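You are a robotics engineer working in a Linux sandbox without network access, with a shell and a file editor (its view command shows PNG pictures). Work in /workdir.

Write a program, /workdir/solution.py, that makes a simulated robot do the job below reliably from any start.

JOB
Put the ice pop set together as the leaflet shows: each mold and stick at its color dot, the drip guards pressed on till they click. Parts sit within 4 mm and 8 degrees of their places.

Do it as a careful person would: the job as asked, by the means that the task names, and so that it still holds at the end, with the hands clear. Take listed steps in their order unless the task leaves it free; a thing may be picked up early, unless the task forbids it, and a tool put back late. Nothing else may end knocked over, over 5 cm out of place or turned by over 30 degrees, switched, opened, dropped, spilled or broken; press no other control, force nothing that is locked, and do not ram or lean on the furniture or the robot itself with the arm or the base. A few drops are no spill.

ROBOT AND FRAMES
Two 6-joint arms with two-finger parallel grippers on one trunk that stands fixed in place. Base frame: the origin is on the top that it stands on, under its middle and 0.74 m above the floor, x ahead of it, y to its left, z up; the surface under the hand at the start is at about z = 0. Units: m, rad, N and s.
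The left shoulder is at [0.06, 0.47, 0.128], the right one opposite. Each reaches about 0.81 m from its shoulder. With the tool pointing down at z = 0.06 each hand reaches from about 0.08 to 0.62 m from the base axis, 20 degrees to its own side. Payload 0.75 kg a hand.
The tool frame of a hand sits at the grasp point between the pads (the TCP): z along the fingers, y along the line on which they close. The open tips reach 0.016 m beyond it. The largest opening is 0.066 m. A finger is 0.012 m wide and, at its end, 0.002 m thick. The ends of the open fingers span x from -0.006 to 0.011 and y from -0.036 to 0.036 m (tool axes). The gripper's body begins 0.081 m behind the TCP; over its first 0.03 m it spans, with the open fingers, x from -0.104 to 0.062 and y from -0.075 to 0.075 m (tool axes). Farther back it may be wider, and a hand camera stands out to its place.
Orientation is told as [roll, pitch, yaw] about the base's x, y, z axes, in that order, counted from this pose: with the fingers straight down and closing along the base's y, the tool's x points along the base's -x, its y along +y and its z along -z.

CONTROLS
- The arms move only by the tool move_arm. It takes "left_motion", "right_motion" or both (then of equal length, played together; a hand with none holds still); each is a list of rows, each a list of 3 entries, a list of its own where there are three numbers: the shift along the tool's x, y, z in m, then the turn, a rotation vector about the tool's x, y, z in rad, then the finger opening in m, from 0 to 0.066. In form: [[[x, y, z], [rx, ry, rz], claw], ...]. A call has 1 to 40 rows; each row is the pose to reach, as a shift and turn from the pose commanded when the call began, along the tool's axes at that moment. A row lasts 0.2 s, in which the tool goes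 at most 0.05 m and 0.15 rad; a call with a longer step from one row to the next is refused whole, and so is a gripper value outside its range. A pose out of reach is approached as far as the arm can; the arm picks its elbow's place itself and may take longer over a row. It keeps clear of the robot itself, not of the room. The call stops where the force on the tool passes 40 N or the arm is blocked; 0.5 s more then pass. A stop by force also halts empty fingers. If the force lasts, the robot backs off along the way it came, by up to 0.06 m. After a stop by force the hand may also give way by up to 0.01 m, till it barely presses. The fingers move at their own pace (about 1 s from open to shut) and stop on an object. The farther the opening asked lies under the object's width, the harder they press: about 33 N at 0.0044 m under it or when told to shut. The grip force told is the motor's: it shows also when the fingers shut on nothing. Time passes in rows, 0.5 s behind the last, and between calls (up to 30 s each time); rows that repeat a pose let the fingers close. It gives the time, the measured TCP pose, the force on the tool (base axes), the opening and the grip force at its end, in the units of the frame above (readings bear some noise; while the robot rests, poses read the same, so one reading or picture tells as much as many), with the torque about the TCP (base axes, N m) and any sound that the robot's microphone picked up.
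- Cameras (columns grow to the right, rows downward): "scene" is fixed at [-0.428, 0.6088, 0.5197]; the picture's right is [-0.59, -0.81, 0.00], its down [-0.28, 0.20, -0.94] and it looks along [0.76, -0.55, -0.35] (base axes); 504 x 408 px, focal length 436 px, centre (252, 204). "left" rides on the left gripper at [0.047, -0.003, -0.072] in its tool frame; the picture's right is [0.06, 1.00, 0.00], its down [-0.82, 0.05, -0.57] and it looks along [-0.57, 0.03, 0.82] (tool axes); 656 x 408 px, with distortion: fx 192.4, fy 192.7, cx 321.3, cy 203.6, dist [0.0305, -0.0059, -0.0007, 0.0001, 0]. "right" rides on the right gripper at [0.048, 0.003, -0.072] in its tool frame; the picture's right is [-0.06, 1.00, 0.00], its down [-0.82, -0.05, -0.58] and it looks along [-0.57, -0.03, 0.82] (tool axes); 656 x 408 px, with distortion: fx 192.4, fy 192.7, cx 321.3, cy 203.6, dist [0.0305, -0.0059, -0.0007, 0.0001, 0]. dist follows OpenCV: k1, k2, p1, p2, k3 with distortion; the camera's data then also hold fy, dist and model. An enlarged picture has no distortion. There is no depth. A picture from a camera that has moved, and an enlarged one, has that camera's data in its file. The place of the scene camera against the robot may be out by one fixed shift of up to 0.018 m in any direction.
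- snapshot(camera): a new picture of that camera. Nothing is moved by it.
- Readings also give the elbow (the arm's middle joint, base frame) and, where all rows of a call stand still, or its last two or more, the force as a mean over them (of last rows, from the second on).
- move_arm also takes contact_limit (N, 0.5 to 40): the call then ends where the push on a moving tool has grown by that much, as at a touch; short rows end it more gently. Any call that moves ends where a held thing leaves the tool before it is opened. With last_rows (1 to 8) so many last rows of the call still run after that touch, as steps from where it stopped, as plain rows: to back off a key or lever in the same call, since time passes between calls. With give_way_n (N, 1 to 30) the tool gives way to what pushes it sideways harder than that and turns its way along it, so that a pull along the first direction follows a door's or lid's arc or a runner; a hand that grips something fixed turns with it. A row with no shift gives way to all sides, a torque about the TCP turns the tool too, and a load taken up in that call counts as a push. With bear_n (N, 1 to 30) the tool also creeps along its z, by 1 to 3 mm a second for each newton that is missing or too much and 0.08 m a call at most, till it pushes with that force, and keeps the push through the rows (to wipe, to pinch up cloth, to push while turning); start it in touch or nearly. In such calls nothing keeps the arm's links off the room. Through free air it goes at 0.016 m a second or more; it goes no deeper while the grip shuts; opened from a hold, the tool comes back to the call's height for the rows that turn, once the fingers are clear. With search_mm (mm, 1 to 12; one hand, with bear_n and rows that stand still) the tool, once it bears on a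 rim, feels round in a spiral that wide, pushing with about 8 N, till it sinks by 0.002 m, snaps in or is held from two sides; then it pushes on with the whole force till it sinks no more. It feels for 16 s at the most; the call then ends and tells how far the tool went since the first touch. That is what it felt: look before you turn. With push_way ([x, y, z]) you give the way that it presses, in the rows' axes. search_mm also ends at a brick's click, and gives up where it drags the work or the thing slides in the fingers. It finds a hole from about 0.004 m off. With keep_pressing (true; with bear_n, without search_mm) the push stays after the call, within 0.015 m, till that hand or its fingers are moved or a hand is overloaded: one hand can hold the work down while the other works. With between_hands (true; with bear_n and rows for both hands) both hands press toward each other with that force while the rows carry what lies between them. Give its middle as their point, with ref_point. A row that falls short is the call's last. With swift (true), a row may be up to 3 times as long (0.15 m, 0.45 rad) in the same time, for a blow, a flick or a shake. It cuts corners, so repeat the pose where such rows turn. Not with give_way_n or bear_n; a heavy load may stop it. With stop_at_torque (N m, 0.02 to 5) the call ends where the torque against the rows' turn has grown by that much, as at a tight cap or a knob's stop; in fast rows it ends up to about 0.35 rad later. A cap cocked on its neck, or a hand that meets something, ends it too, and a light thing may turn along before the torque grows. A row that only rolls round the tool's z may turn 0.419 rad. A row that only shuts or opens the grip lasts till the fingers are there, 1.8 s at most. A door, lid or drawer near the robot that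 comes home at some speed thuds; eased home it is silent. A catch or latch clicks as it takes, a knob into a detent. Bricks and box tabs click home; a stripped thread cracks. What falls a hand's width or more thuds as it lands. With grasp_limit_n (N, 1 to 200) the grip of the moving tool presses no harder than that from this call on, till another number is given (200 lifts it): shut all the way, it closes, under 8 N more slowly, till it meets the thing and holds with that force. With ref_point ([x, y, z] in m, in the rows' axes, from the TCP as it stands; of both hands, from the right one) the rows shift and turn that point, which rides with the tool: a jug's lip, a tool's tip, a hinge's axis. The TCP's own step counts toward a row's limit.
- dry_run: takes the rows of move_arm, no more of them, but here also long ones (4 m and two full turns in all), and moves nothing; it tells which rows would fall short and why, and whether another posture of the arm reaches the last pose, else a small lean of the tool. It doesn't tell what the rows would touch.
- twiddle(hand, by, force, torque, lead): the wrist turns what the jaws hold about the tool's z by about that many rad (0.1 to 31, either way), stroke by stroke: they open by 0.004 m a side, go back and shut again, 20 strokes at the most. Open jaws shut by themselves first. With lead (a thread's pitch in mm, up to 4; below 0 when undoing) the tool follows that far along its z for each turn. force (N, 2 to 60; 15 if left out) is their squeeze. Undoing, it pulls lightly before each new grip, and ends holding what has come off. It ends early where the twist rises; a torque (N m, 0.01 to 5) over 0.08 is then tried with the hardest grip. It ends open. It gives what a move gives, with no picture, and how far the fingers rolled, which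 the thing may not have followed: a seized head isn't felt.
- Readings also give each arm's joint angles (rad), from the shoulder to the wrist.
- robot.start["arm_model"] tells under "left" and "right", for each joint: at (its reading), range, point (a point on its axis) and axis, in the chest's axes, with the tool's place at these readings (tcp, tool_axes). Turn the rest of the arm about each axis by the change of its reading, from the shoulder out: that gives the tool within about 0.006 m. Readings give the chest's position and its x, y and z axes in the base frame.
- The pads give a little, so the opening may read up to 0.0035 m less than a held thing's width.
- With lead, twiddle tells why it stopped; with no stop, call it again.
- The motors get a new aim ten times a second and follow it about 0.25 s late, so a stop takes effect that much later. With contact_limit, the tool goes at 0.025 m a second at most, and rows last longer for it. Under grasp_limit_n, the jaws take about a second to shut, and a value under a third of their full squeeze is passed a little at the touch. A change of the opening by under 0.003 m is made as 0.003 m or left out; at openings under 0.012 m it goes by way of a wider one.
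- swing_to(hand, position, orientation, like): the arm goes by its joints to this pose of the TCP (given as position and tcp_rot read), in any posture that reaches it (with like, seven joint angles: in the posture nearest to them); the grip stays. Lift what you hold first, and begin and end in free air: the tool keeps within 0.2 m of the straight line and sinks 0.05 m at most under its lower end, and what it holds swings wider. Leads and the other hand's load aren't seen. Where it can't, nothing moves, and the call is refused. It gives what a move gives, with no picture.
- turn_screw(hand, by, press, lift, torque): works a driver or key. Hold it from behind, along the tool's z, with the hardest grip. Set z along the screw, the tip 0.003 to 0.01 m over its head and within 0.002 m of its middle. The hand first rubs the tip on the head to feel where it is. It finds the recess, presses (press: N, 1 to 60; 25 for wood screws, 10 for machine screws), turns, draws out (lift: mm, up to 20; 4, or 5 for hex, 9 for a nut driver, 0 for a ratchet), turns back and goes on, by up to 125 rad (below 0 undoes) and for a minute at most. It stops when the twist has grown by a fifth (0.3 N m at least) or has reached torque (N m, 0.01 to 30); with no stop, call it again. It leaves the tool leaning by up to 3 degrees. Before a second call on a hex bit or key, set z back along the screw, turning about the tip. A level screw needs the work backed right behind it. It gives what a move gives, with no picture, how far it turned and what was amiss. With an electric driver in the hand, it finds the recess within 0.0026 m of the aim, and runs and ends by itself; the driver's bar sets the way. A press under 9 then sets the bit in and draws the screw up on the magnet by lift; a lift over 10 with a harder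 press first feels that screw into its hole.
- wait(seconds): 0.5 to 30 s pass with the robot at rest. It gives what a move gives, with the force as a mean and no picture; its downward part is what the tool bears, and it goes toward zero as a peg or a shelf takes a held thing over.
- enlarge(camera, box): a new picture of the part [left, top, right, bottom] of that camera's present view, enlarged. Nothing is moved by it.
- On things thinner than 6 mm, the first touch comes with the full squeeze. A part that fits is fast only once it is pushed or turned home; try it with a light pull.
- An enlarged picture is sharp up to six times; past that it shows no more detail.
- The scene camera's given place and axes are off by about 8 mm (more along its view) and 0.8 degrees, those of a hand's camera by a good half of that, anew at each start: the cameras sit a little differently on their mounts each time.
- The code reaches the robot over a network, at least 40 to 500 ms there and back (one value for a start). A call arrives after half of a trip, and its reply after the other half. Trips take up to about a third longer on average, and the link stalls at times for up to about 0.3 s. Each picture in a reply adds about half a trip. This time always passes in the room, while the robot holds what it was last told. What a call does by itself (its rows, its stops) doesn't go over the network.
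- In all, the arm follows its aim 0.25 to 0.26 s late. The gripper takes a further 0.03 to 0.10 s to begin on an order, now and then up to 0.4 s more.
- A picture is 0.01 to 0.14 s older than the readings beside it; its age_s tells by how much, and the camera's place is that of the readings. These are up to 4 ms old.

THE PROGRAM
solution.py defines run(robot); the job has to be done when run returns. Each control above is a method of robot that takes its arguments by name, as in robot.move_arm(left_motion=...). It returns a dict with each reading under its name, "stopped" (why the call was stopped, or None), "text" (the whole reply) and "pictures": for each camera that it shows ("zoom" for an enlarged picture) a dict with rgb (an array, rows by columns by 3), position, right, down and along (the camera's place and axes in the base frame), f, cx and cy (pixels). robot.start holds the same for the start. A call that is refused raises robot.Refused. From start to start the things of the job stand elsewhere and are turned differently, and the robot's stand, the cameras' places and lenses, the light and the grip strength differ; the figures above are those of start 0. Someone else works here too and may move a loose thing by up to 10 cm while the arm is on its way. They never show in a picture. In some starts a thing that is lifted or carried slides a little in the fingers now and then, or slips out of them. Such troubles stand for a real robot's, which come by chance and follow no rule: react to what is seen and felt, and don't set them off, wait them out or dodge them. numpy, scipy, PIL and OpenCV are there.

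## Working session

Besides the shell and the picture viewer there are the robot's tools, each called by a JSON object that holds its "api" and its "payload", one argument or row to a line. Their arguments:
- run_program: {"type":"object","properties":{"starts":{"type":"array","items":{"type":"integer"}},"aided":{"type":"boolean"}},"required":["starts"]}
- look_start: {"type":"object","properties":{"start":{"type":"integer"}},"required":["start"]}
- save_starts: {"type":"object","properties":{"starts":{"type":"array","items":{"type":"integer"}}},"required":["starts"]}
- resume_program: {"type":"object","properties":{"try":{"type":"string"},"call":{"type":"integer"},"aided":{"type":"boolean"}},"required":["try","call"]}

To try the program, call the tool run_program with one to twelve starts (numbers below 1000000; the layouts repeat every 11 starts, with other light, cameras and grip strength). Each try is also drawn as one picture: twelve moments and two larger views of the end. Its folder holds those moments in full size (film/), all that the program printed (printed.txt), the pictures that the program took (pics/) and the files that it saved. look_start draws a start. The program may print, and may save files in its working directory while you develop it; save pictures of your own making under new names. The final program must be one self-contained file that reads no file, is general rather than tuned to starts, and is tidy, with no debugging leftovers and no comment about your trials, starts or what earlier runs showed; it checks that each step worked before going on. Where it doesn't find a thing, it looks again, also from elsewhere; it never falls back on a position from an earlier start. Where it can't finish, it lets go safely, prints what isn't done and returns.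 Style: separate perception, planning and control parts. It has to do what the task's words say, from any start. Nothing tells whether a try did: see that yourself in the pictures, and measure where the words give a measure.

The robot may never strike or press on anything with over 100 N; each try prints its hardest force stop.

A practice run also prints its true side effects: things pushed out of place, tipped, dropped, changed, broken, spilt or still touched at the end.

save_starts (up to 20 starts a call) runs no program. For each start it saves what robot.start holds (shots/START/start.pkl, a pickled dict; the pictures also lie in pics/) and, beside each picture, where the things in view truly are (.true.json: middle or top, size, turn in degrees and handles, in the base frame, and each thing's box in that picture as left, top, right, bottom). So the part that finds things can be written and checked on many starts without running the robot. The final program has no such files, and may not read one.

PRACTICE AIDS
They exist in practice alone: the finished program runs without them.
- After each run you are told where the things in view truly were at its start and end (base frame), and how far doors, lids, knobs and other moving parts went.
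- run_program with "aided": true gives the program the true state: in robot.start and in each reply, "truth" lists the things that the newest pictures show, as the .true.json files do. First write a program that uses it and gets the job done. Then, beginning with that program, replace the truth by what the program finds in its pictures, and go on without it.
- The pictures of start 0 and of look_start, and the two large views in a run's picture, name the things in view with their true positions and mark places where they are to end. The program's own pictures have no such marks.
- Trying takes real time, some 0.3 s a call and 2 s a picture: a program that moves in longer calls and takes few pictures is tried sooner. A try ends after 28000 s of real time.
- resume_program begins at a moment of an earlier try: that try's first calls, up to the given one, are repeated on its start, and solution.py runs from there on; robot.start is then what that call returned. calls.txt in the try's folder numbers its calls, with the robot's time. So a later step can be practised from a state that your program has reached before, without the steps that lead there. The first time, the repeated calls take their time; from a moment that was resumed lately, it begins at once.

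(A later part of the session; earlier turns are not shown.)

View /workdir/pics/m_scene.png

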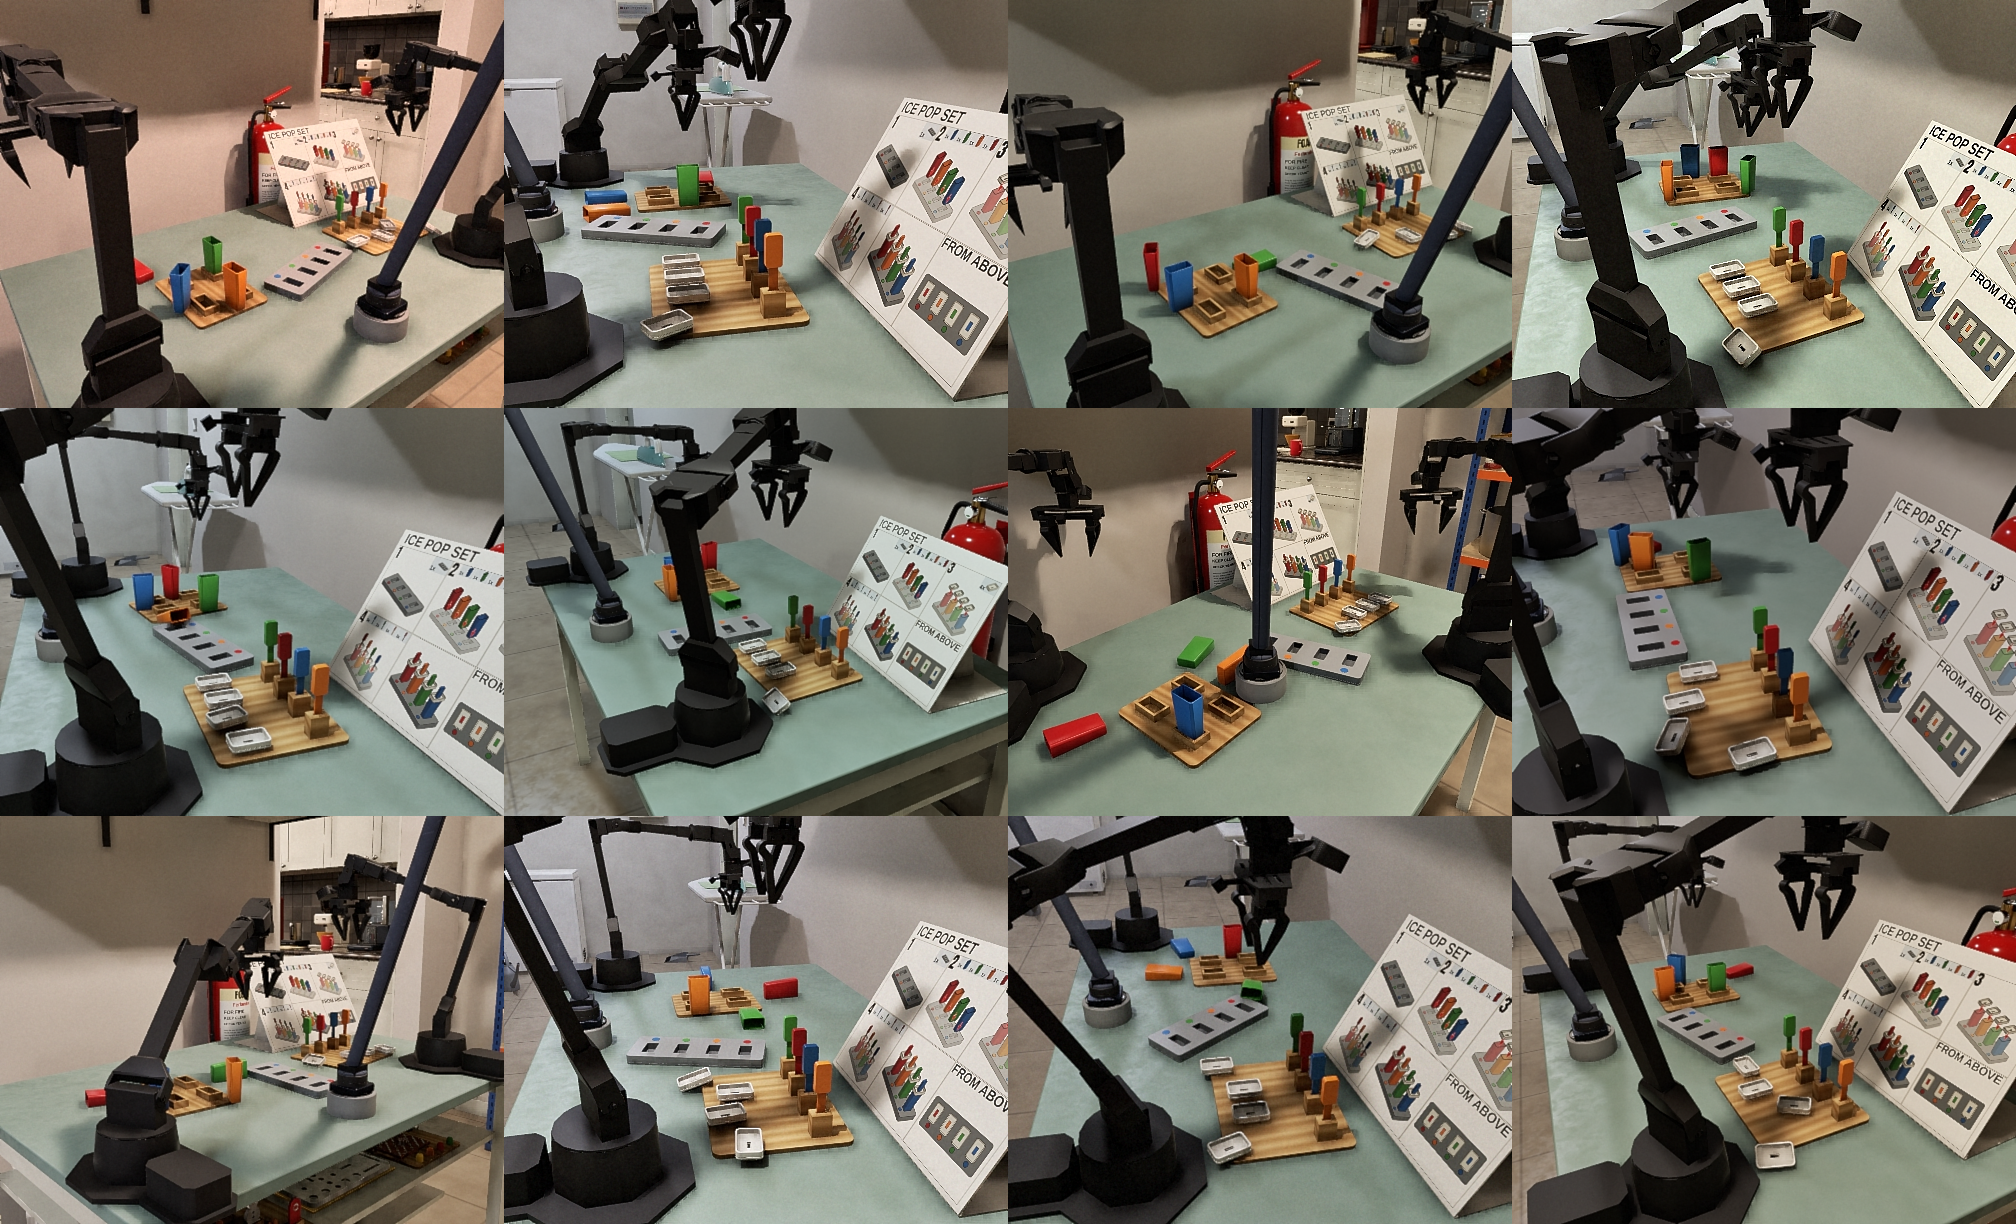

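```bash
cd /workdir; cat > solution.py <<'E'
import numpy as np, pickle
from PIL import Image
def run(robot):
    print([m for m in dir(robot) if not m.startswith('_')])
    def z(cam,box,name):
        r=robot.enlarge(camera=cam,box=box)
        p=r['pictures']['zoom']
        print(name,p['rgb'].shape,{k:v for k,v in p.items() if k!='rgb'}, r['text'])
        Image.fromarray(p['rgb']).save(name+'.png')
    z('scene',[310,90,504,300],'leaf_a')
    z('scene',[310,200,504,400],'leaf_b')
    z('scene',[70,150,230,260],'stand')
    z('scene',[130,180,310,350],'board')
    z('right',[200,180,460,380],'leaf_r')
    z('right',[250,10,480,190],'board_r')
    r=robot.snapshot(camera='right')
    print(r.keys(), r['text'])
    print(robot.start.get('truth'))
E
```

```text
(no output)
```

{"api": "run_program", "payload": {
  "starts": [1],
  "aided": true
}}

```text
start 1: the program ran to its end; ended at 3 s after 7 calls; force stops 0; side effects: none; picture: runs/002_start1/film.png
truly, at the start (base frame, m): ice pop stand middle [0.22, -0.049, 0.009], turned 155.0 degrees; ice pop mold middle [0.367, 0.343, 0.012], turned -92.0 degrees; ice pop stick middle [0.356, -0.315, 0.064], turned -91.0 degrees; ice pop mold middle [0.128, 0.093, 0.012], turned -162.0 degrees; ice pop stick middle [0.354, -0.442, 0.064], turned -91.0 degrees; ice pop mold middle [0.304, 0.122, 0.053], turned 87.0 degrees; ice pop stick middle [0.357, -0.253, 0.064], turned -91.0 degrees; ice pop mold middle [0.123, 0.218, 0.012], turned 12.0 degrees; ice pop stick middle [0.355, -0.38, 0.064], turned -91.0 degrees; drip guard middle [0.252, -0.253, 0.017], turned -91.0 degrees; drip guard middle [0.251, -0.315, 0.017], turned -91.0 degrees; drip guard middle [0.25, -0.377, 0.017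], turned -91.0 degrees; drip guard middle [0.215, -0.46, 0.017], turned -64.0 degrees; mold board middle [0.295, 0.197, 0.012], turned -88.0 degrees; stick board middle [0.3, -0.347, 0.022], turned -91.0 degrees; leaflet middle [0.578, -0.444, 0.133], turned -89.0 degrees
truly, at the end (base frame, m): ice pop stand middle [0.22, -0.049, 0.009], turned 155.0 degrees; ice pop mold middle [0.367, 0.343, 0.012], turned -92.0 degrees; ice pop stick middle [0.356, -0.315, 0.064], turned -91.0 degrees; ice pop mold middle [0.128, 0.093, 0.012], turned -162.0 degrees; ice pop stick middle [0.354, -0.442, 0.064], turned -91.0 degrees; ice pop mold middle [0.304, 0.122, 0.053], turned 87.0 degrees; ice pop stick middle [0.357, -0.253, 0.064], turned -91.0 degrees; ice pop mold middle [0.123, 0.218, 0.012], turned 12.0 degrees; ice pop stick middle [0.355, -0.38, 0.064], turned -91.0 degrees; drip guard middle [0.252, -0.253, 0.017], turned -91.0 degrees; drip guard middle [0.251, -0.315, 0.017], turned -91.0 degrees; drip guard middle [0.25, -0.377, 0.017], turned -91.0 degrees; drip guard middle [0.215, -0.46, 0.017], turned -64.0 degrees; mold board middle [0.295, 0.197, 0.012], turned -88.0 degrees; stick board middle [0.3, -0.347, 0.022], turned -91.0 degrees; leaflet middle [0.578, -0.444, 0.133], turned -89.0 degrees
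 'along': array([ 0.571 , -0.0371, -0.82  ]), 'f': 452.6, 'cx': 228.0, 'cy': 442.8, 'age_s': 0.052} 2.35 times; it has an f, cx and cy of its own
dict_keys(['stopped', 'text', 'taken', 'truth', 'pictures']) taken
[{'name': 'ice pop stand', 'centre': [0.22, -0.049, 0.009], 'size': [0.26, 0.1, 0.018], 'yaw': 155.0, 'tilt': 0, 'foot_top_z': [0.0, 0.019]}, {'name': 'ice pop mold', 'centre': [0.367, 0.343, 0.012], 'size': [0.028, 0.05, 0.09], 'yaw': -92.0, 'tilt': 88, 'foot_top_z': [-0.003, 0.028]}, {'name': 'ice pop stick', 'centre': [0.356, -0.315, 0.064], 'size': [0.01, 0.022, 0.112], 'yaw': -91.0, 'tilt': 1, 'foot_top_z': [0.008, 0.12]}, {'name': 'ice pop mold', 'centre': [0.128, 0.093, 0.012], 'size': [0.028, 0.05, 0.09], 'yaw': -162.0, 'tilt': 88, 'foot_top_z': [-0.003, 0.028]}, {'name': 'ice pop stick', 'centre': [0.354, -0.442, 0.064], 'size': [0.01, 0.022, 0.112], 'yaw': -91.0, 'tilt': 1, 'foot_top_z': [0.008, 0.12]}, {'name': 'ice pop mold', 'centre': [0.304, 0.122, 0.053], 'size': [0.028, 0.05, 0.09], 'yaw': 87.0, 'tilt': 0, 'foot_top_z': [0.008, 0.098]}, {'name': 'ice pop stick', 'centre': [0.357, -0.253, 0.064], 'size': [0.01, 0.022, 0.112], 'yaw': -91.0, 'tilt': 1, 'foot_top_z': [0.008, 0.12]}, {'name': 'ice pop mold', 'centre': [0.123, 0.218, 0.012], 'size': [0.028, 0.05, 0.09], 'yaw': 12.0, 'tilt': 88, 'foot_top_z': [-0.003, 0.028]}, {'name': 'ice pop stick', 'centre': [0.355, -0.38, 0.064], 'size': [0.01, 0.022, 0.112], 'yaw': -91.0, 'tilt': 1, 'foot_top_z': [0.008, 0.12]}, {'name': 'drip guard', 'centre': [0.252, -0.253, 0.017], 'size': [0.036, 0.058, 0.018], 'yaw': -91.0, 'tilt': 0, 'foot_top_z': [0.008, 0.026]}, {'name': 'drip guard', 'centre': [0.251, -0.315, 0.017], 'size': [0.036, 0.058, 0.018], 'yaw': -91.0, 'tilt': 0, 'foot_top_z': [0.008, 0.026]}, {'name':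 'drip guard', 'centre': [0.25, -0.377, 0.017], 'size': [0.036, 0.058, 0.018], 'yaw': -91.0, 'tilt': 0, 'foot_top_z': [0.008, 0.026]}, {'name': 'drip guard', 'centre': [0.215, -0.46, 0.017], 'size': [0.036, 0.058, 0.018], 'yaw': -64.0, 'tilt': 0, 'foot_top_z': [0.008, 0.026]}, {'name': 'mold board', 'centre': [0.295, 0.197, 0.012], 'size': [0.17, 0.21, 0.024], 'yaw': -88.0, 'tilt': 0, 'foot_top_z': [0.0, 0.024]}, {'name': 'stick board', 'centre': [0.3, -0.347, 0.022], 'size': [0.24, 0.2, 0.043], 'yaw': -91.0, 'tilt': 0, 'foot_top_z': [0.0, 0.043]}, {'name': 'leaflet', 'centre': [0.578, -0.444, 0.133], 'size': [0.42, 0.193, 0.265], 'yaw': -89.0, 'tilt': 0, 'foot_top_z': [0.0, 0.265]}]
```

```bash
cd /workdir; ls -R runs/002_start1; cat runs/002_start1/calls.txt; head -c 2500 runs/002_start1/printed.txt
```

```text
runs/002_start1:
board.png
board_r.png
calls.txt
film
film.png
leaf_a.png
leaf_b.png
leaf_r.png
pics
printed.txt
solution.py
stand.png

runs/002_start1/film:
00_0s.png
01_0s.png
02_0s.png
03_0s.png
04_0s.png
05_0s.png
06_3s.png
07_3s.png
08_3s.png
09_3s.png
10_3s.png
11_3s.png

runs/002_start1/pics:
000_left.json
000_left.png
000_right.json
000_right.png
000_scene.json
000_scene.png
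001_zoom.json
001_zoom.png
002_zoom.json
002_zoom.png
003_zoom.json
003_zoom.png
004_zoom.json
004_zoom.png
005_zoom.json
005_zoom.png
006_zoom.json
006_zoom.png
007_right.json
007_right.png
1 0.1 s enlarge
2 0.6 s enlarge
3 1.0 s enlarge
4 1.4 s enlarge
5 1.8 s enlarge
6 2.3 s enlarge
7 2.8 s snapshot
['Refused', 'start']
leaf_a (408, 504, 3) {'position': array([ 0.1823, -1.0881,  0.3631]), 'right': array([ 0.9769, -0.2138,  0.    ]), 'down': array([-0.0561, -0.2565, -0.9649]), 'along': array([ 0.2063,  0.9426, -0.2626]), 'f': 1088.9, 'cx': 14.4, 'cy': 221.5, 'age_s': 0.055} 1.94 times; it has an f, cx and cy of its own
leaf_b (408, 504, 3) {'position': array([ 0.1823, -1.0881,  0.3631]), 'right': array([ 0.9769, -0.2138,  0.    ]), 'down': array([-0.0561, -0.2565, -0.9649]), 'along': array([ 0.2063,  0.9426, -0.2626]), 'f': 1143.4, 'cx': -10.1, 'cy': 8.2, 'age_s': 0.054} 2.04 times; it has an f, cx and cy of its own
stand (408, 504, 3) {'position': array([ 0.1823, -1.0881,  0.3631]), 'right': array([ 0.9769, -0.2138,  0.    ]), 'down': array([-0.0561, -0.2565, -0.9649]), 'along': array([ 0.2063,  0.9426, -0.2626]), 'f': 1765.5, 'cx': 573.3, 'cy': 200.8, 'age_s': 0.042} 3.15 times; it has an f, cx and cy of its own
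board (408, 504, 3) {'position': array([ 0.1823, -1.0881,  0.3631]), 'right': array([ 0.9769, -0.2138,  0.    ]), 'down': array([-0.0561, -0.2565, -0.9649]), 'along': array([ 0.2063,  0.9426, -0.2626]), 'f': 1345.2, 'cx': 328.8, 'cy': 57.6, 'age_s': 0.04} 2.40 times; it has an f, cx and cy of its own
leaf_r (412, 656, 3) {'position': array([ 0.3006, -0.3818,  0.3926]), 'right': array([ 0.0591,  0.9983, -0.0039]), 'down': array([ 0.8187, -0.0462,  0.5724]), 'along': array([ 0.5711, -0.0371, -0.8199]), 'f': 403.2, 'cx': 310.4, 'cy': 49.2, 'age_s': 0.047} 2.10 times; it has an f, cx and cy of its own
board_r (412, 656, 3) {'position': array([ 0.3006, -0.3818,  0.3925]), 'right': array([ 0.0591,  0.9983, -0.004 ]), 'down': array([ 0.8188, -0.0462,  0.5723]), 'along': array([ 0.571 , -0.0371, -0.82  ]), 'f': 452.6, 'cx': 228.0, 'cy': 442.8, 'age_s': 0.052} 2.35 times; it has an f, cx and cy of its own
dict_keys(['stopped', 'text', 'taken', 'truth', 'pictures']) taken
[{'name': 'ice pop stand', 'centre': [0.22, -0.049, 0.009], 'size': [0.26, 0.1, 0.018], 'yaw': 155.0, 'tilt': 0, 'foot_top_z': [0.0, 0.019]}, {'name': 'ice pop mold', 'centre': [0.367, 0.343, 0.012], 'size': [0.028, 0.05, 0.09], 'yaw': -92.0, 'tilt': 88, 'foot_top_z': [-0.003, 0.028]}, {'name': 'ice pop stick', 'centre': [0.356, -0.315, 0.064], 'size': [0.01, 0.022, 0.112], 'yaw': -91.0, 'tilt': 1, 'foot_top_z': [0.008, 0.12]}, {'name': 'ice pop mold', 'centre': [0.128, 0.093, 0.012], 'size': [0.028, 0.05, 0.09], 'yaw': -162.0, 'tilt': 88, 'foot_top_z': [-0.003, 0.028]}, {'name': 'ice
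```

View /workdir/runs/002_start1/film.png

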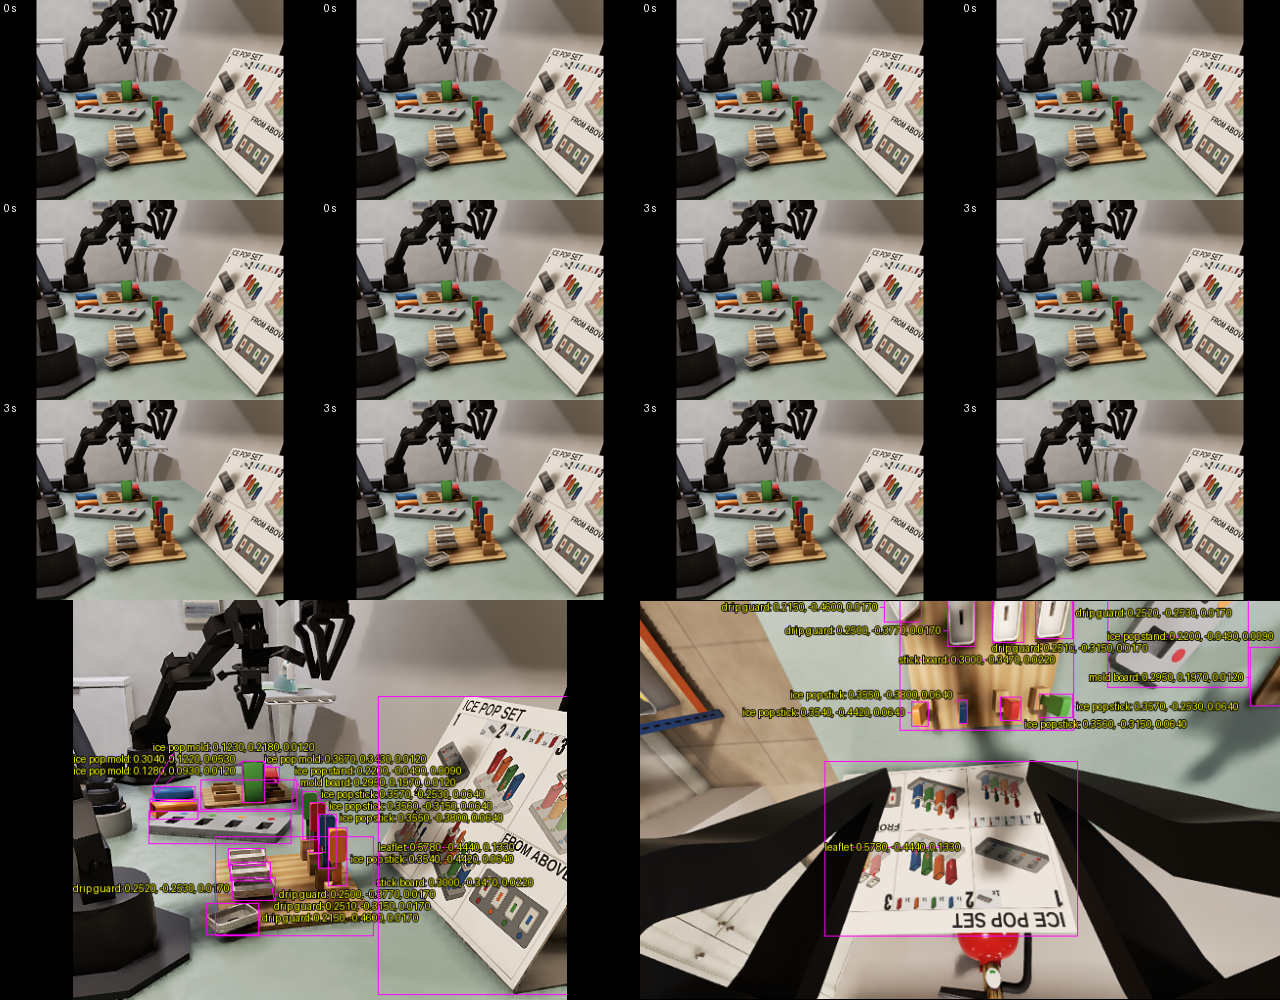

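```bash
cd /workdir; python3 -c "
from PIL import Image
d='runs/002_start1/'
M=Image.new('RGB',(1680,1240))
for n,p in [('leaf_a',(0,0)),('leaf_b',(0,410)),('stand',(510,0)),('board',(510,410)),('leaf_r',(1020,0)),('board_r',(1020,415))]:
    im=Image.open(d+n+'.png')
    if n.endswith('_r'): im=im.rotate(180)
    M.paste(im,p)
M.crop((0,0,1680,830)).save('pics/a.png')
"
```

```text
(no output)
```

View /workdir/pics/a.png

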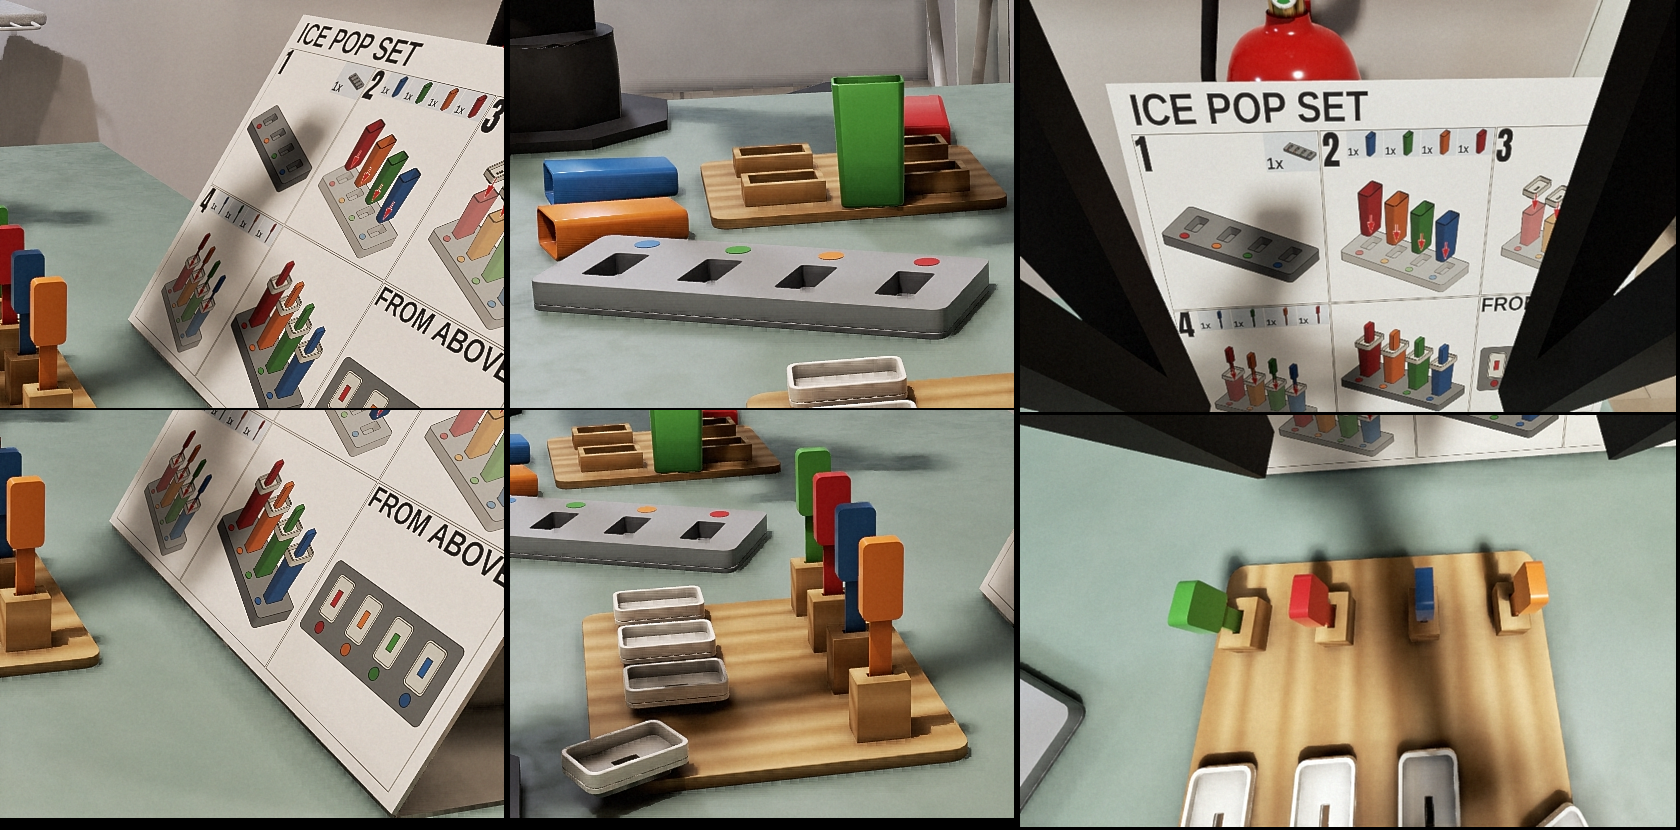

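```bash
cd /workdir
cat > solution.py <<'E'
import numpy as np, pickle, time
from scipy.spatial.transform import Rotation as Rot
R0=np.diag([-1.,1,-1])
def pose(r,h):
    T=np.eye(4); T[:3,3]=r[h+'_position']; T[:3,:3]=Rot.from_euler('xyz',r[h+'_tcp_rot']).as_matrix()@R0; return T
LOG=[]
def run(robot):
    st={'r':robot.start}
    def call(name,**k):
        t=time.time()
        r=getattr(robot,name)(**k)
        LOG.append((name,k,r))
        if 'left_position' in r: st['r']=r
        print(name,'dt %.1f'%(time.time()-t),list(r.get('pictures',{}).keys()))
        return r
    def goto(h,p,rpy,op=0.066):
        T=pose(st['r'],h); G=np.eye(4); G[:3,3]=p; G[:3,:3]=Rot.from_euler('xyz',rpy).as_matrix()@R0
        D=np.linalg.inv(T)@G; rv=Rot.from_matrix(D[:3,:3]).as_rotvec()
        n=int(max(2,np.ceil(np.linalg.norm(D[:3,3])/0.03),np.ceil(np.linalg.norm(rv)/0.12)))
        rows=[[list(D[:3,3]*(i+1)/n),list(rv*(i+1)/n),op] for i in range(n)]
        r=call('move_arm',**{h+'_motion':rows})
        print('  goal',np.round(p,4),np.round(rpy,3),'got',r[h+'_position'],r[h+'_tcp_rot'],r[h+'_wrist_force'],r['stopped'])
        return r
    r=goto('right',[0.25,-0.1,0.2],[0,0,0]); print(r['text']); print(r.keys())
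    r=goto('right',[0.25,-0.1,0.2],[0,0,0])
    r=goto('right',[0.25,-0.1,0.2],[0,0,0])
    for ax in range(3):
        for s in [1,1,1,1,-1,-1,-1,-1]:
            d=[0,0,0]; d[ax]=0.001*s
            r=call('move_arm',right_motion=[[d,[0,0,0],0.066]])
            print(ax,s,r['right_position'],r['right_tcp_rot'],r['right_wrist_force'],r['right_joint angles'],r['clock'])
    r=call('dry_run',right_motion=[[[0,0.5,0],[0,0,0],0.066]]); print(r)
    pickle.dump(LOG,open('log.pkl','wb'))
E
```

```text
(no output)
```

{"api": "run_program", "payload": {
  "starts": [0]
}}

```text
start 0: the program ran to its end; ended at 23 s after 28 calls; force stops 0; side effects: none; picture: runs/003_start0/film.png
truly, at the start (base frame, m): ice pop stand middle [0.239, -0.045, 0.009], turned 107.0 degrees; ice pop mold middle [0.472, 0.3, 0.012], turned -170.0 degrees; ice pop stick middle [0.35, -0.318, 0.064], turned -90.0 degrees; ice pop mold middle [0.216, 0.189, 0.053], turned 94.0 degrees; ice pop stick middle [0.35, -0.444, 0.064], turned -90.0 degrees; ice pop mold middle [0.352, 0.158, 0.053], turned -90.0 degrees; ice pop stick middle [0.35, -0.256, 0.064], turned -90.0 degrees; ice pop mold middle [0.275, 0.279, 0.053], turned -139.0 degrees; ice pop stick middle [0.35, -0.382, 0.064], turned -90.0 degrees; drip guard middle [0.262, -0.239, 0.017], turned -179.0 degrees; drip guard middle [0.245, -0.319, 0.017], turned -90.0 degrees; drip guard middle [0.285, -0.392, 0.017], turned -124.0 degrees; drip guard middle [0.201, -0.481, 0.013], turned -109.0 degrees; stick board middle [0.295, -0.35, 0.022], turned -90.0 degrees; leaflet middle [0.554, -0.396, 0.133], turned -89.0 degrees; mold board middle [0.3, 0.2, 0.012], turned -90.0 degrees
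truly, at the end (base frame, m): ice pop stand middle [0.239, -0.045, 0.009], turned 107.0 degrees; ice pop mold middle [0.472, 0.3, 0.012], turned -170.0 degrees; ice pop stick middle [0.35, -0.318, 0.064], turned -90.0 degrees; ice pop mold middle [0.216, 0.189, 0.053], turned 94.0 degrees; ice pop stick middle [0.35, -0.444, 0.064], turned -90.0 degrees; ice pop mold middle [0.352, 0.158, 0.053], turned -90.0 degrees; ice pop stick middle [0.35, -0.256, 0.064], turned -90.0 degrees; ice pop mold middle [0.275, 0.279, 0.053], turned -139.0 degrees; ice pop stick middle [0.35, -0.382, 0.064], turned -90.0 degrees; drip guard middle [0.262, -0.239, 0.017], turned -179.0 degrees; drip guard middle [0.245, -0.319, 0.017], turned -90.0 degrees; drip guard middle [0.285, -0.392, 0.017], turned -124.0 degrees; drip guard middle [0.201, -0.481, 0.013], turned -109.0 degrees; stick board middle [0.295, -0.35, 0.022], turned -90.0 degrees; mold board middle [0.3, 0.2, 0.012], turned -90.0 degrees; leaflet middle [0.554, -0.396, 0.133], turned -89.0 degrees
 [0.25, -0.0964, 0.1977] [0.004, -0.007, -0.007] [-5.1, -8.5, -5.4] [1.103, 0.201, 0.0, 1.414, -0.003, 1.522, 1.108] 12.5
move_arm dt 0.8 []
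1 1 [0.2504, -0.0952, 0.1992] [0.009, -0.009, -0.007] [-5.5, -10.0, -5.7] [1.103, 0.201, 0.0, 1.407, -0.003, 1.522, 1.108] 13.3
move_arm dt 0.7 []
1 1 [0.2506, -0.0949, 0.1996] [0.011, -0.009, -0.007] [-5.3, -9.7, -4.0] [1.103, 0.201, 0.0, 1.405, -0.003, 1.522, 1.108] 14.1
move_arm dt 0.8 []
1 -1 [0.2505, -0.0948, 0.2] [0.011, -0.009, -0.007] [-4.9, -9.9, -4.5] [1.103, 0.201, 0.0, 1.405, -0.003, 1.522, 1.108] 14.9
move_arm dt 0.8 []
1 -1 [0.2505, -0.0947, 0.2] [0.011, -0.009, -0.007] [-3.4, -6.7, -4.0] [1.103, 0.201, 0.0, 1.405, -0.003, 1.524, 1.108] 15.6
move_arm dt 0.8 []
1 -1 [0.2506, -0.0947, 0.2] [0.011, -0.009, -0.007] [0.5, 0.8, 0.8] [1.103, 0.201, 0.0, 1.403, -0.003, 1.524, 1.108] 16.4
move_arm dt 1.4 []
1 -1 [0.2506, -0.0948, 0.1999] [0.011, -0.009, -0.007] [1.2, 4.9, 2.2] [1.101, 0.201, 0.0, 1.405, -0.003, 1.524, 1.108] 17.2
move_arm dt 0.7 []
2 1 [0.2503, -0.0954, 0.1989] [0.007, -0.007, -0.007] [2.0, 5.3, 4.0] [1.101, 0.201, 0.0, 1.407, -0.003, 1.524, 1.108] 17.9
move_arm dt 0.8 []
2 1 [0.2504, -0.0954, 0.1984] [0.009, -0.009, -0.007] [0.9, 5.6, 4.1] [1.101, 0.201, 0.0, 1.408, -0.003, 1.52, 1.108] 18.7
move_arm dt 0.8 []
2 1 [0.2505, -0.0953, 0.1969] [0.009, -0.009, -0.007] [1.2, 4.3, 2.8] [1.101, 0.201, 0.0, 1.414, -0.003, 1.517, 1.108] 19.5
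move_arm dt 0.8 []
2 1 [0.2504, -0.0956, 0.1962] [0.007, -0.007, -0.007] [2.2, 4.3, 5.0] [1.101, 0.201, 0.0, 1.417, -0.003, 1.513, 1.108] 20.3
move_arm dt 0.9 []
2 -1 [0.2505, -0.0957, 0.1959] [0.007, -0.007, -0.007] [0.9, 3.8, 2.6] [1.101, 0.201, 0.0, 1.417, -0.003, 1.513, 1.108] 21.0
move_arm dt 0.8 []
2 -1 [0.2505, -0.0958, 0.1958] [0.007, -0.007, -0.007] [-0.2, 1.6, 0.9] [1.101, 0.201, 0.0, 1.417, -0.003, 1.513, 1.108] 21.8
move_arm dt 1.3 []
2 -1 [0.2505, -0.0959, 0.1958] [0.007, -0.007, -0.007] [-1.6, -2.0, -1.8] [1.101, 0.201, 0.0, 1.417, -0.003, 1.513, 1.108] 22.6
move_arm dt 0.6 []
2 -1 [0.2503, -0.0964, 0.1959] [0.005, -0.005, -0.007] [-1.9, -3.6, -2.7] [1.101, 0.201, 0.0, 1.417, -0.003, 1.517, 1.108] 23.4
dry_run dt 0.3 []
{'stopped': None, 'text': 'right hand would fall short: row 1 (row 1: the arm is stretched; short by 0.366 m and 0.0 rad; no clear posture reaches the last pose from here)', 'right hand would fall short': 'row 1 (row 1: the arm is stretched; short by 0.366 m and 0.0 rad; no clear posture reaches the last pose from here)', 'pictures': {}}
```

```bash
cd /workdir; grep -v "^move_arm dt" runs/003_start0/printed.txt | head -48; head -3 runs/003_start0/printed.txt | grep dt; ls runs/003_start0/pics
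```

```text
  goal [ 0.25 -0.1   0.2 ] [0 0 0] got [0.249, -0.1045, 0.1993] [-0.014, 0.005, 0.002] [-4.6, -10.2, -3.4] None
clock: 2.8
left_position: [0.3967, 0.4705, 0.2958]
left_tcp_rot: [-0.002, 0.01, 0.0]
left_wrist_force: [4.0, -0.7, 3.8]
left_torque: [0.1, 0.21, 0.04]
left_opening: 0.0659
left_grasp_force: 0.0
left_joint angles: [-0.002, -0.045, 0.0, 1.398, 0.002, 1.801, -0.003]
left_elbow: [0.1059, 0.47, 0.43]
right_position: [0.249, -0.1045, 0.1993]
right_tcp_rot: [-0.014, 0.005, 0.002]
right_wrist_force: [-4.6, -10.2, -3.4]
right_torque: [-0.22, 0.14, 0.05]
right_opening: 0.0659
right_grasp_force: 0.1
right_joint angles: [1.094, 0.188, 0.0, 1.424, -0.002, 1.545, 1.091]
right_elbow: [0.113, -0.368, 0.412]
right joints allow a turn about the tool's z of: [1.92, -4.014]
chest position: [-0.0001, -0.0001, 0.1278]
chest axes: [[1.0, 0.0, 0.0], [0.0, 1.0, 0.0], [0.0, 0.0, 1.0]]
dict_keys(['stopped', 'text', 'clock', 'left_position', 'left_tcp_rot', 'left_wrist_force', 'left_torque', 'left_opening', 'left_grasp_force', 'left_joint angles', 'left_elbow', 'right_position', 'right_tcp_rot', 'right_wrist_force', 'right_torque', 'right_opening', 'right_grasp_force', 'right_joint angles', 'right_elbow', "right joints allow a turn about the tool's z of", 'chest position', 'chest axes', 'pictures'])
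  goal [ 0.25 -0.1   0.2 ] [0 0 0] got [0.2508, -0.0986, 0.1991] [-0.005, -0.004, 0.002] [-4.1, -9.9, -3.3] None
  goal [ 0.25 -0.1   0.2 ] [0 0 0] got [0.2514, -0.0966, 0.1991] [0.005, -0.007, -0.002] [1.2, 5.9, 4.5] None
0 1 [0.2513, -0.0969, 0.1981] [0.004, -0.007, -0.005] [2.6, 5.5, 3.4] [1.1, 0.201, 0.0, 1.412, -0.003, 1.524, 1.103] 5.5
0 1 [0.2509, -0.0969, 0.1977] [0.004, -0.007, -0.007] [2.8, 5.5, 4.6] [1.1, 0.201, 0.0, 1.412, -0.003, 1.522, 1.105] 6.3
0 1 [0.2506, -0.097, 0.1976] [0.004, -0.007, -0.007] [3.5, 4.4, 3.4] [1.101, 0.201, 0.0, 1.414, -0.003, 1.522, 1.107] 7.0
0 1 [0.2488, -0.0967, 0.1967] [0.0, -0.005, -0.007] [4.2, 6.3, 5.2] [1.105, 0.201, 0.0, 1.417, -0.003, 1.522, 1.11] 7.8
0 -1 [0.2487, -0.0968, 0.1965] [0.0, -0.005, -0.007] [3.8, 6.3, 4.1] [1.105, 0.201, 0.0, 1.417, -0.003, 1.522, 1.11] 8.6
0 -1 [0.2486, -0.0968, 0.1965] [0.0, -0.005, -0.007] [1.5, 3.8, 1.4] [1.105, 0.201, 0.0, 1.417, -0.003, 1.522, 1.11] 9.3
0 -1 [0.2489, -0.097, 0.1964] [0.0, -0.005, -0.007] [0.4, 0.4, -0.5] [1.105, 0.201, 0.0, 1.417, -0.003, 1.522, 1.11] 10.2
0 -1 [0.2491, -0.0971, 0.1965] [0.0, -0.005, -0.007] [-1.7, 0.2, -1.1] [1.103, 0.201, 0.0, 1.417, -0.003, 1.522, 1.11] 11.0
1 1 [0.2495, -0.0973, 0.1963] [0.0, -0.005, -0.007] [-3.3, -4.8, -2.8] [1.103, 0.201, 0.0, 1.417, -0.003, 1.522, 1.108] 11.8
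1 1 [0.25, -0.0964, 0.1977] [0.004, -0.007, -0.007] [-5.1, -8.5, -5.4] [1.103, 0.201, 0.0, 1.414, -0.003, 1.522, 1.108] 12.5
1 1 [0.2504, -0.0952, 0.1992] [0.009, -0.009, -0.007] [-5.5, -10.0, -5.7] [1.103, 0.201, 0.0, 1.407, -0.003, 1.522, 1.108] 13.3
1 1 [0.2506, -0.0949, 0.1996] [0.011, -0.009, -0.007] [-5.3, -9.7, -4.0] [1.103, 0.201, 0.0, 1.405, -0.003, 1.522, 1.108] 14.1
1 -1 [0.2505, -0.0948, 0.2] [0.011, -0.009, -0.007] [-4.9, -9.9, -4.5] [1.103, 0.201, 0.0, 1.405, -0.003, 1.522, 1.108] 14.9
1 -1 [0.2505, -0.0947, 0.2] [0.011, -0.009, -0.007] [-3.4, -6.7, -4.0] [1.103, 0.201, 0.0, 1.405, -0.003, 1.524, 1.108] 15.6
1 -1 [0.2506, -0.0947, 0.2] [0.011, -0.009, -0.007] [0.5, 0.8, 0.8] [1.103, 0.201, 0.0, 1.403, -0.003, 1.524, 1.108] 16.4
1 -1 [0.2506, -0.0948, 0.1999] [0.011, -0.009, -0.007] [1.2, 4.9, 2.2] [1.101, 0.201, 0.0, 1.405, -0.003, 1.524, 1.108] 17.2
2 1 [0.2503, -0.0954, 0.1989] [0.007, -0.007, -0.007] [2.0, 5.3, 4.0] [1.101, 0.201, 0.0, 1.407, -0.003, 1.524, 1.108] 17.9
2 1 [0.2504, -0.0954, 0.1984] [0.009, -0.009, -0.007] [0.9, 5.6, 4.1] [1.101, 0.201, 0.0, 1.408, -0.003, 1.52, 1.108] 18.7
2 1 [0.2505, -0.0953, 0.1969] [0.009, -0.009, -0.007] [1.2, 4.3, 2.8] [1.101, 0.201, 0.0, 1.414, -0.003, 1.517, 1.108] 19.5
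2 1 [0.2504, -0.0956, 0.1962] [0.007, -0.007, -0.007] [2.2, 4.3, 5.0] [1.101, 0.201, 0.0, 1.417, -0.003, 1.513, 1.108] 20.3
2 -1 [0.2505, -0.0957, 0.1959] [0.007, -0.007, -0.007] [0.9, 3.8, 2.6] [1.101, 0.201, 0.0, 1.417, -0.003, 1.513, 1.108] 21.0
2 -1 [0.2505, -0.0958, 0.1958] [0.007, -0.007, -0.007] [-0.2, 1.6, 0.9] [1.101, 0.201, 0.0, 1.417, -0.003, 1.513, 1.108] 21.8
2 -1 [0.2505, -0.0959, 0.1958] [0.007, -0.007, -0.007] [-1.6, -2.0, -1.8] [1.101, 0.201, 0.0, 1.417, -0.003, 1.513, 1.108] 22.6
2 -1 [0.2503, -0.0964, 0.1959] [0.005, -0.005, -0.007] [-1.9, -3.6, -2.7] [1.101, 0.201, 0.0, 1.417, -0.003, 1.517, 1.108] 23.4
move_arm dt 3.4 []
000_left.json
000_left.png
000_right.json
000_right.png
000_scene.json
000_scene.png
```

```bash
cd /workdir
mkdir -p dev; cat > dev/lib.py <<'E'
import numpy as np, pickle, time
from scipy.spatial.transform import Rotation as Rot
R0=np.diag([-1.,1,-1])
def mk(R,p):
    T=np.eye(4); T[:3,:3]=R; T[:3,3]=p; return T
def rpy(r,p,y): return Rot.from_euler('xyz',[r,p,y]).as_matrix()@R0
def pose(r,h): return mk(rpy(*r[h+'_tcp_rot']),r[h+'_position'])
def rv(R): return Rot.from_matrix(R).as_rotvec()
def ex(v): return Rot.from_rotvec(v).as_matrix()
inv=np.linalg.inv
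def Rx(a): return ex([a,0,0])
def Ry(a): return ex([0,a,0])
def Rz(a): return ex([0,0,a])
SG={'right':np.array([1,1,1,1,1,1.]),'left':np.array([-1,1,1,-1,1,-1.])}
SH={'right':np.array([0.06,-0.47,0.128]),'left':np.array([0.06,0.47,0.128])}
RT=np.array([[0,0,1],[0,1,0],[-1,0,0.]])
def q6(r,h): 
    q=np.array(r[h+'_joint angles']); return q[[0,1,3,4,5,6]]*SG[h]
def fk(q,h,full=False):
    R1=Rz(q[0]); R2=R1@Ry(q[1]); e=SH[h]+R2@[0.06,0,0.3]; R3=R2@Ry(q[2]-np.pi/2); w=e+R3@[0.3,0,0]
    R4=R3@Rx(q[3]); R5=R4@Ry(q[4]); R6=R5@Rx(q[5]); T=mk(R6@RT,w+R6@[0.2,0,0])
    if full: return T,[SH[h],SH[h],e,w,w,w],[R1[:,2],R2[:,1],R3[:,1],R4[:,0],R5[:,1],R6[:,0]]
    return T
def jac(q,h):
    T,P,A=fk(q,h,True)
    return np.array([np.r_[np.cross(a,T[:3,3]-p),a] for p,a in zip(P,A)]).T
def ik(T,h,like=None):
    w=T[:3,3]-0.2*T[:3,2]-SH[h]; q1=np.arctan2(w[1],w[0]); r=np.hypot(w[0],w[1]); d=np.linalg.norm(w)
    a=np.hypot(.06,.3); b=.3
    c=(a*a+b*b-d*d)/(2*a*b)
    if abs(c)>1: return None
    el=np.arctan2(w[2],r)+np.arccos((a*a+d*d-b*b)/(2*a*d))
    q2=np.arctan2(.3,.06)-el
    fe=el-(np.pi-np.arccos(c))
    q3=-fe+np.pi/2-q2
    M=(Rz(q1)@Ry(-fe)).T@T[:3,:3]@RT.T
    q5=np.arccos(np.clip(M[0,0],-1,1)); q4=np.arctan2(M[1,0],-M[2,0]); q6_=np.arctan2(M[0,1],M[0,2])
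    return np.array([q1,q2,q3,q4,q5,q6_])
class Bot:
    def __init__(s,robot):
        s.robot=robot; s.r=robot.start; s.log=[('start',{},robot.start,None)]; s.cmd={h:pose(s.r,h) for h in SG}; s.op={h:0.066 for h in SG}; s.truth=robot.start.get('truth')
    def call(s,name,**k):
        r=getattr(s.robot,name)(**k)
        if 'left_position' in r: s.r=r
        if r.get('truth'): s.truth=r['truth']
        s.log.append((name,k,r,{h:s.cmd[h].copy() for h in SG}))
        return r
    def path(s,h,Ts,op=None,**k):
        if op is not None: s.op[h]=op
        C=inv(s.cmd[h]); rows=[]
        for T in Ts:
            D=C@T; rows.append([[float(x) for x in D[:3,3]],[float(x) for x in rv(D[:3,:3])],s.op[h]])
        s.cmd[h]=Ts[-1].copy()
        r=s.call('move_arm',**{h+'_motion':rows},**k)
        if r['stopped']: print('STOPPED',r['stopped']); s.cmd[h]=pose(r,h)
        return r
    def line(s,A,B,step=0.03,rstep=0.12):
        v=rv(A[:3,:3].T@B[:3,:3]); n=int(max(1,np.ceil(np.linalg.norm(B[:3,3]-A[:3,3])/step),np.ceil(np.linalg.norm(v)/rstep)))
        return [mk(A[:3,:3]@ex(v*(i+1)/n),A[:3,3]+(B[:3,3]-A[:3,3])*(i+1)/n) for i in range(n)]
    def goto(s,h,T,op=None,step=0.03,**k):
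        return s.path(h,s.line(s.cmd[h],T,step),op,**k)
    def dither(s,h,amp,n=8):
        q=ik(s.cmd[h],h); Ts=[fk(q+np.array(amp)*(1-i/n)*(-1)**i,h) for i in range(n)]+[s.cmd[h]]
        return s.path(h,Ts)
    def qerr(s,h): return q6(s.r,h)-ik(s.cmd[h],h)
    def tau(s,h): return jac(q6(s.r,h),h).T@np.r_[s.r[h+'_wrist_force'],s.r[h+'_torque']]
    def snap(s,c): return s.call('snapshot',camera=c)['pictures'][c]
    def zoom(s,c,box): return s.call('enlarge',camera=c,box=[int(b) for b in box])['pictures']['zoom']
    def save(s): pickle.dump(s.log,open('log.pkl','wb'))
E
python3 - <<'E'
import sys; sys.path.insert(0,'/workdir/dev')
from lib import *
np.set_printoptions(precision=4,suppress=True)
for s in [0,1,3,6]:
    d=pickle.load(open(f'/workdir/shots/{s}/start.pkl','rb'))
    for h in SG:
        q=np.array(d['arm_model'][h]['at'])[[0,1,3,4,5,6]]*SG[h]
        T=fk(q,h); P=pose(d,h)
        print(s,h,(T[:3,3]-P[:3,3])*1000,rv(T[:3,:3].T@P[:3,:3]),ik(T,h)-q)
        p=d['pictures'][h]; C=mk(np.c_[p['right'],p['down'],p['along']],p['position']); X=inv(T)@C; print('    cam',X[:3,3],X[:3,2],X[:3,0],p['f'],p['fy'],p['cx'],p['cy'],p['dist'],p['rgb'].shape, d['pictures']['scene']['rgb'].shape)
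E
```

```text
0 right [ 0.0381  0.1811 -0.0754] [-0.0001 -0.0003  0.0004] [ 0.  0. -0. -0.  0.  0.]
    cam [ 0.0482  0.0021 -0.0718] [-0.5734 -0.0355  0.8186] [-0.0609  0.9982  0.0006] 192.4 192.7 321.3 203.6 [ 0.0305 -0.0059 -0.0007  0.0001  0.    ] (408, 656, 3) (408, 504, 3)
0 left [ 0.4402 -0.1466 -0.4157] [-0.0007 -0.002  -0.0014] [ 0. -0.  0.  0.  0.  0.]
    cam [ 0.0475 -0.0019 -0.072 ] [-0.5734  0.0343  0.8186] [0.0607 0.9981 0.0007] 192.4 192.7 321.3 203.6 [ 0.0305 -0.0059 -0.0007  0.0001  0.    ] (408, 656, 3) (408, 504, 3)
1 right [ 0.0593  0.0034 -0.1862] [ 0.0007 -0.0013 -0.0002] [ 0. -0.  0. -0.  0.  0.]
    cam [ 0.0479  0.004  -0.0718] [-0.5765 -0.0356  0.8164] [-0.0605  0.9982  0.0007] 192.4 192.7 321.3 203.6 [ 0.0305 -0.0059 -0.0007  0.0001  0.    ] (408, 656, 3) (408, 504, 3)
1 left [-0.0321 -0.3667 -0.3751] [ 0.0004 -0.0011 -0.0017] [ 0.     -0.0002  0.0004  0.     -0.0002  0.    ]
    cam [ 0.0476 -0.004  -0.0723] [-0.5764  0.0342  0.8164] [0.0609 0.9982 0.0012] 192.4 192.7 321.3 203.6 [ 0.0305 -0.0059 -0.0007  0.0001  0.    ] (408, 656, 3) (408, 504, 3)
3 right [ 0.326   0.2704 -0.1746] [ 0.0006 -0.0006  0.0009] [-0. -0.  0.  0.  0. -0.]
    cam [ 0.0468  0.0029 -0.0718] [-0.5743 -0.0359  0.818 ] [-0.0621  0.9981  0.0001] 192.4 192.7 321.3 203.6 [ 0.0305 -0.0059 -0.0007  0.0001  0.    ] (408, 656, 3) (408, 504, 3)
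3 left [ 0.0066 -0.3233 -0.6732] [-0.0002 -0.0017 -0.0002] [ 0. -0.  0.  0. -0. -0.]
    cam [ 0.0487 -0.0025 -0.0723] [-0.5748  0.0338  0.8177] [0.0593 0.9982 0.0004] 192.4 192.7 321.3 203.6 [ 0.0305 -0.0059 -0.0007  0.0001  0.    ] (408, 656, 3) (408, 504, 3)
6 right [ 0.3418  0.0716 -0.4516] [-0.0001  0.0004  0.0005] [0. 0. 0. 0. 0. 0.]
    cam [ 0.0472  0.0018 -0.0719] [-0.5748 -0.0361  0.8175] [-0.0603  0.9982  0.0018] 192.4 192.7 321.3 203.6 [ 0.0305 -0.0059 -0.0007  0.0001  0.    ] (408, 656, 3) (408, 504, 3)
6 left [ 0.3622 -0.0177 -0.0638] [-0.0004 -0.0016 -0.0017] [-0.  0. -0.  0.  0. -0.]
    cam [ 0.0486 -0.0014 -0.0717] [-0.5746  0.0338  0.8177] [0.0608 0.9982 0.0015] 192.4 192.7 321.3 203.6 [ 0.0305 -0.0059 -0.0007  0.0001  0.    ] (408, 656, 3) (408, 504, 3)
```

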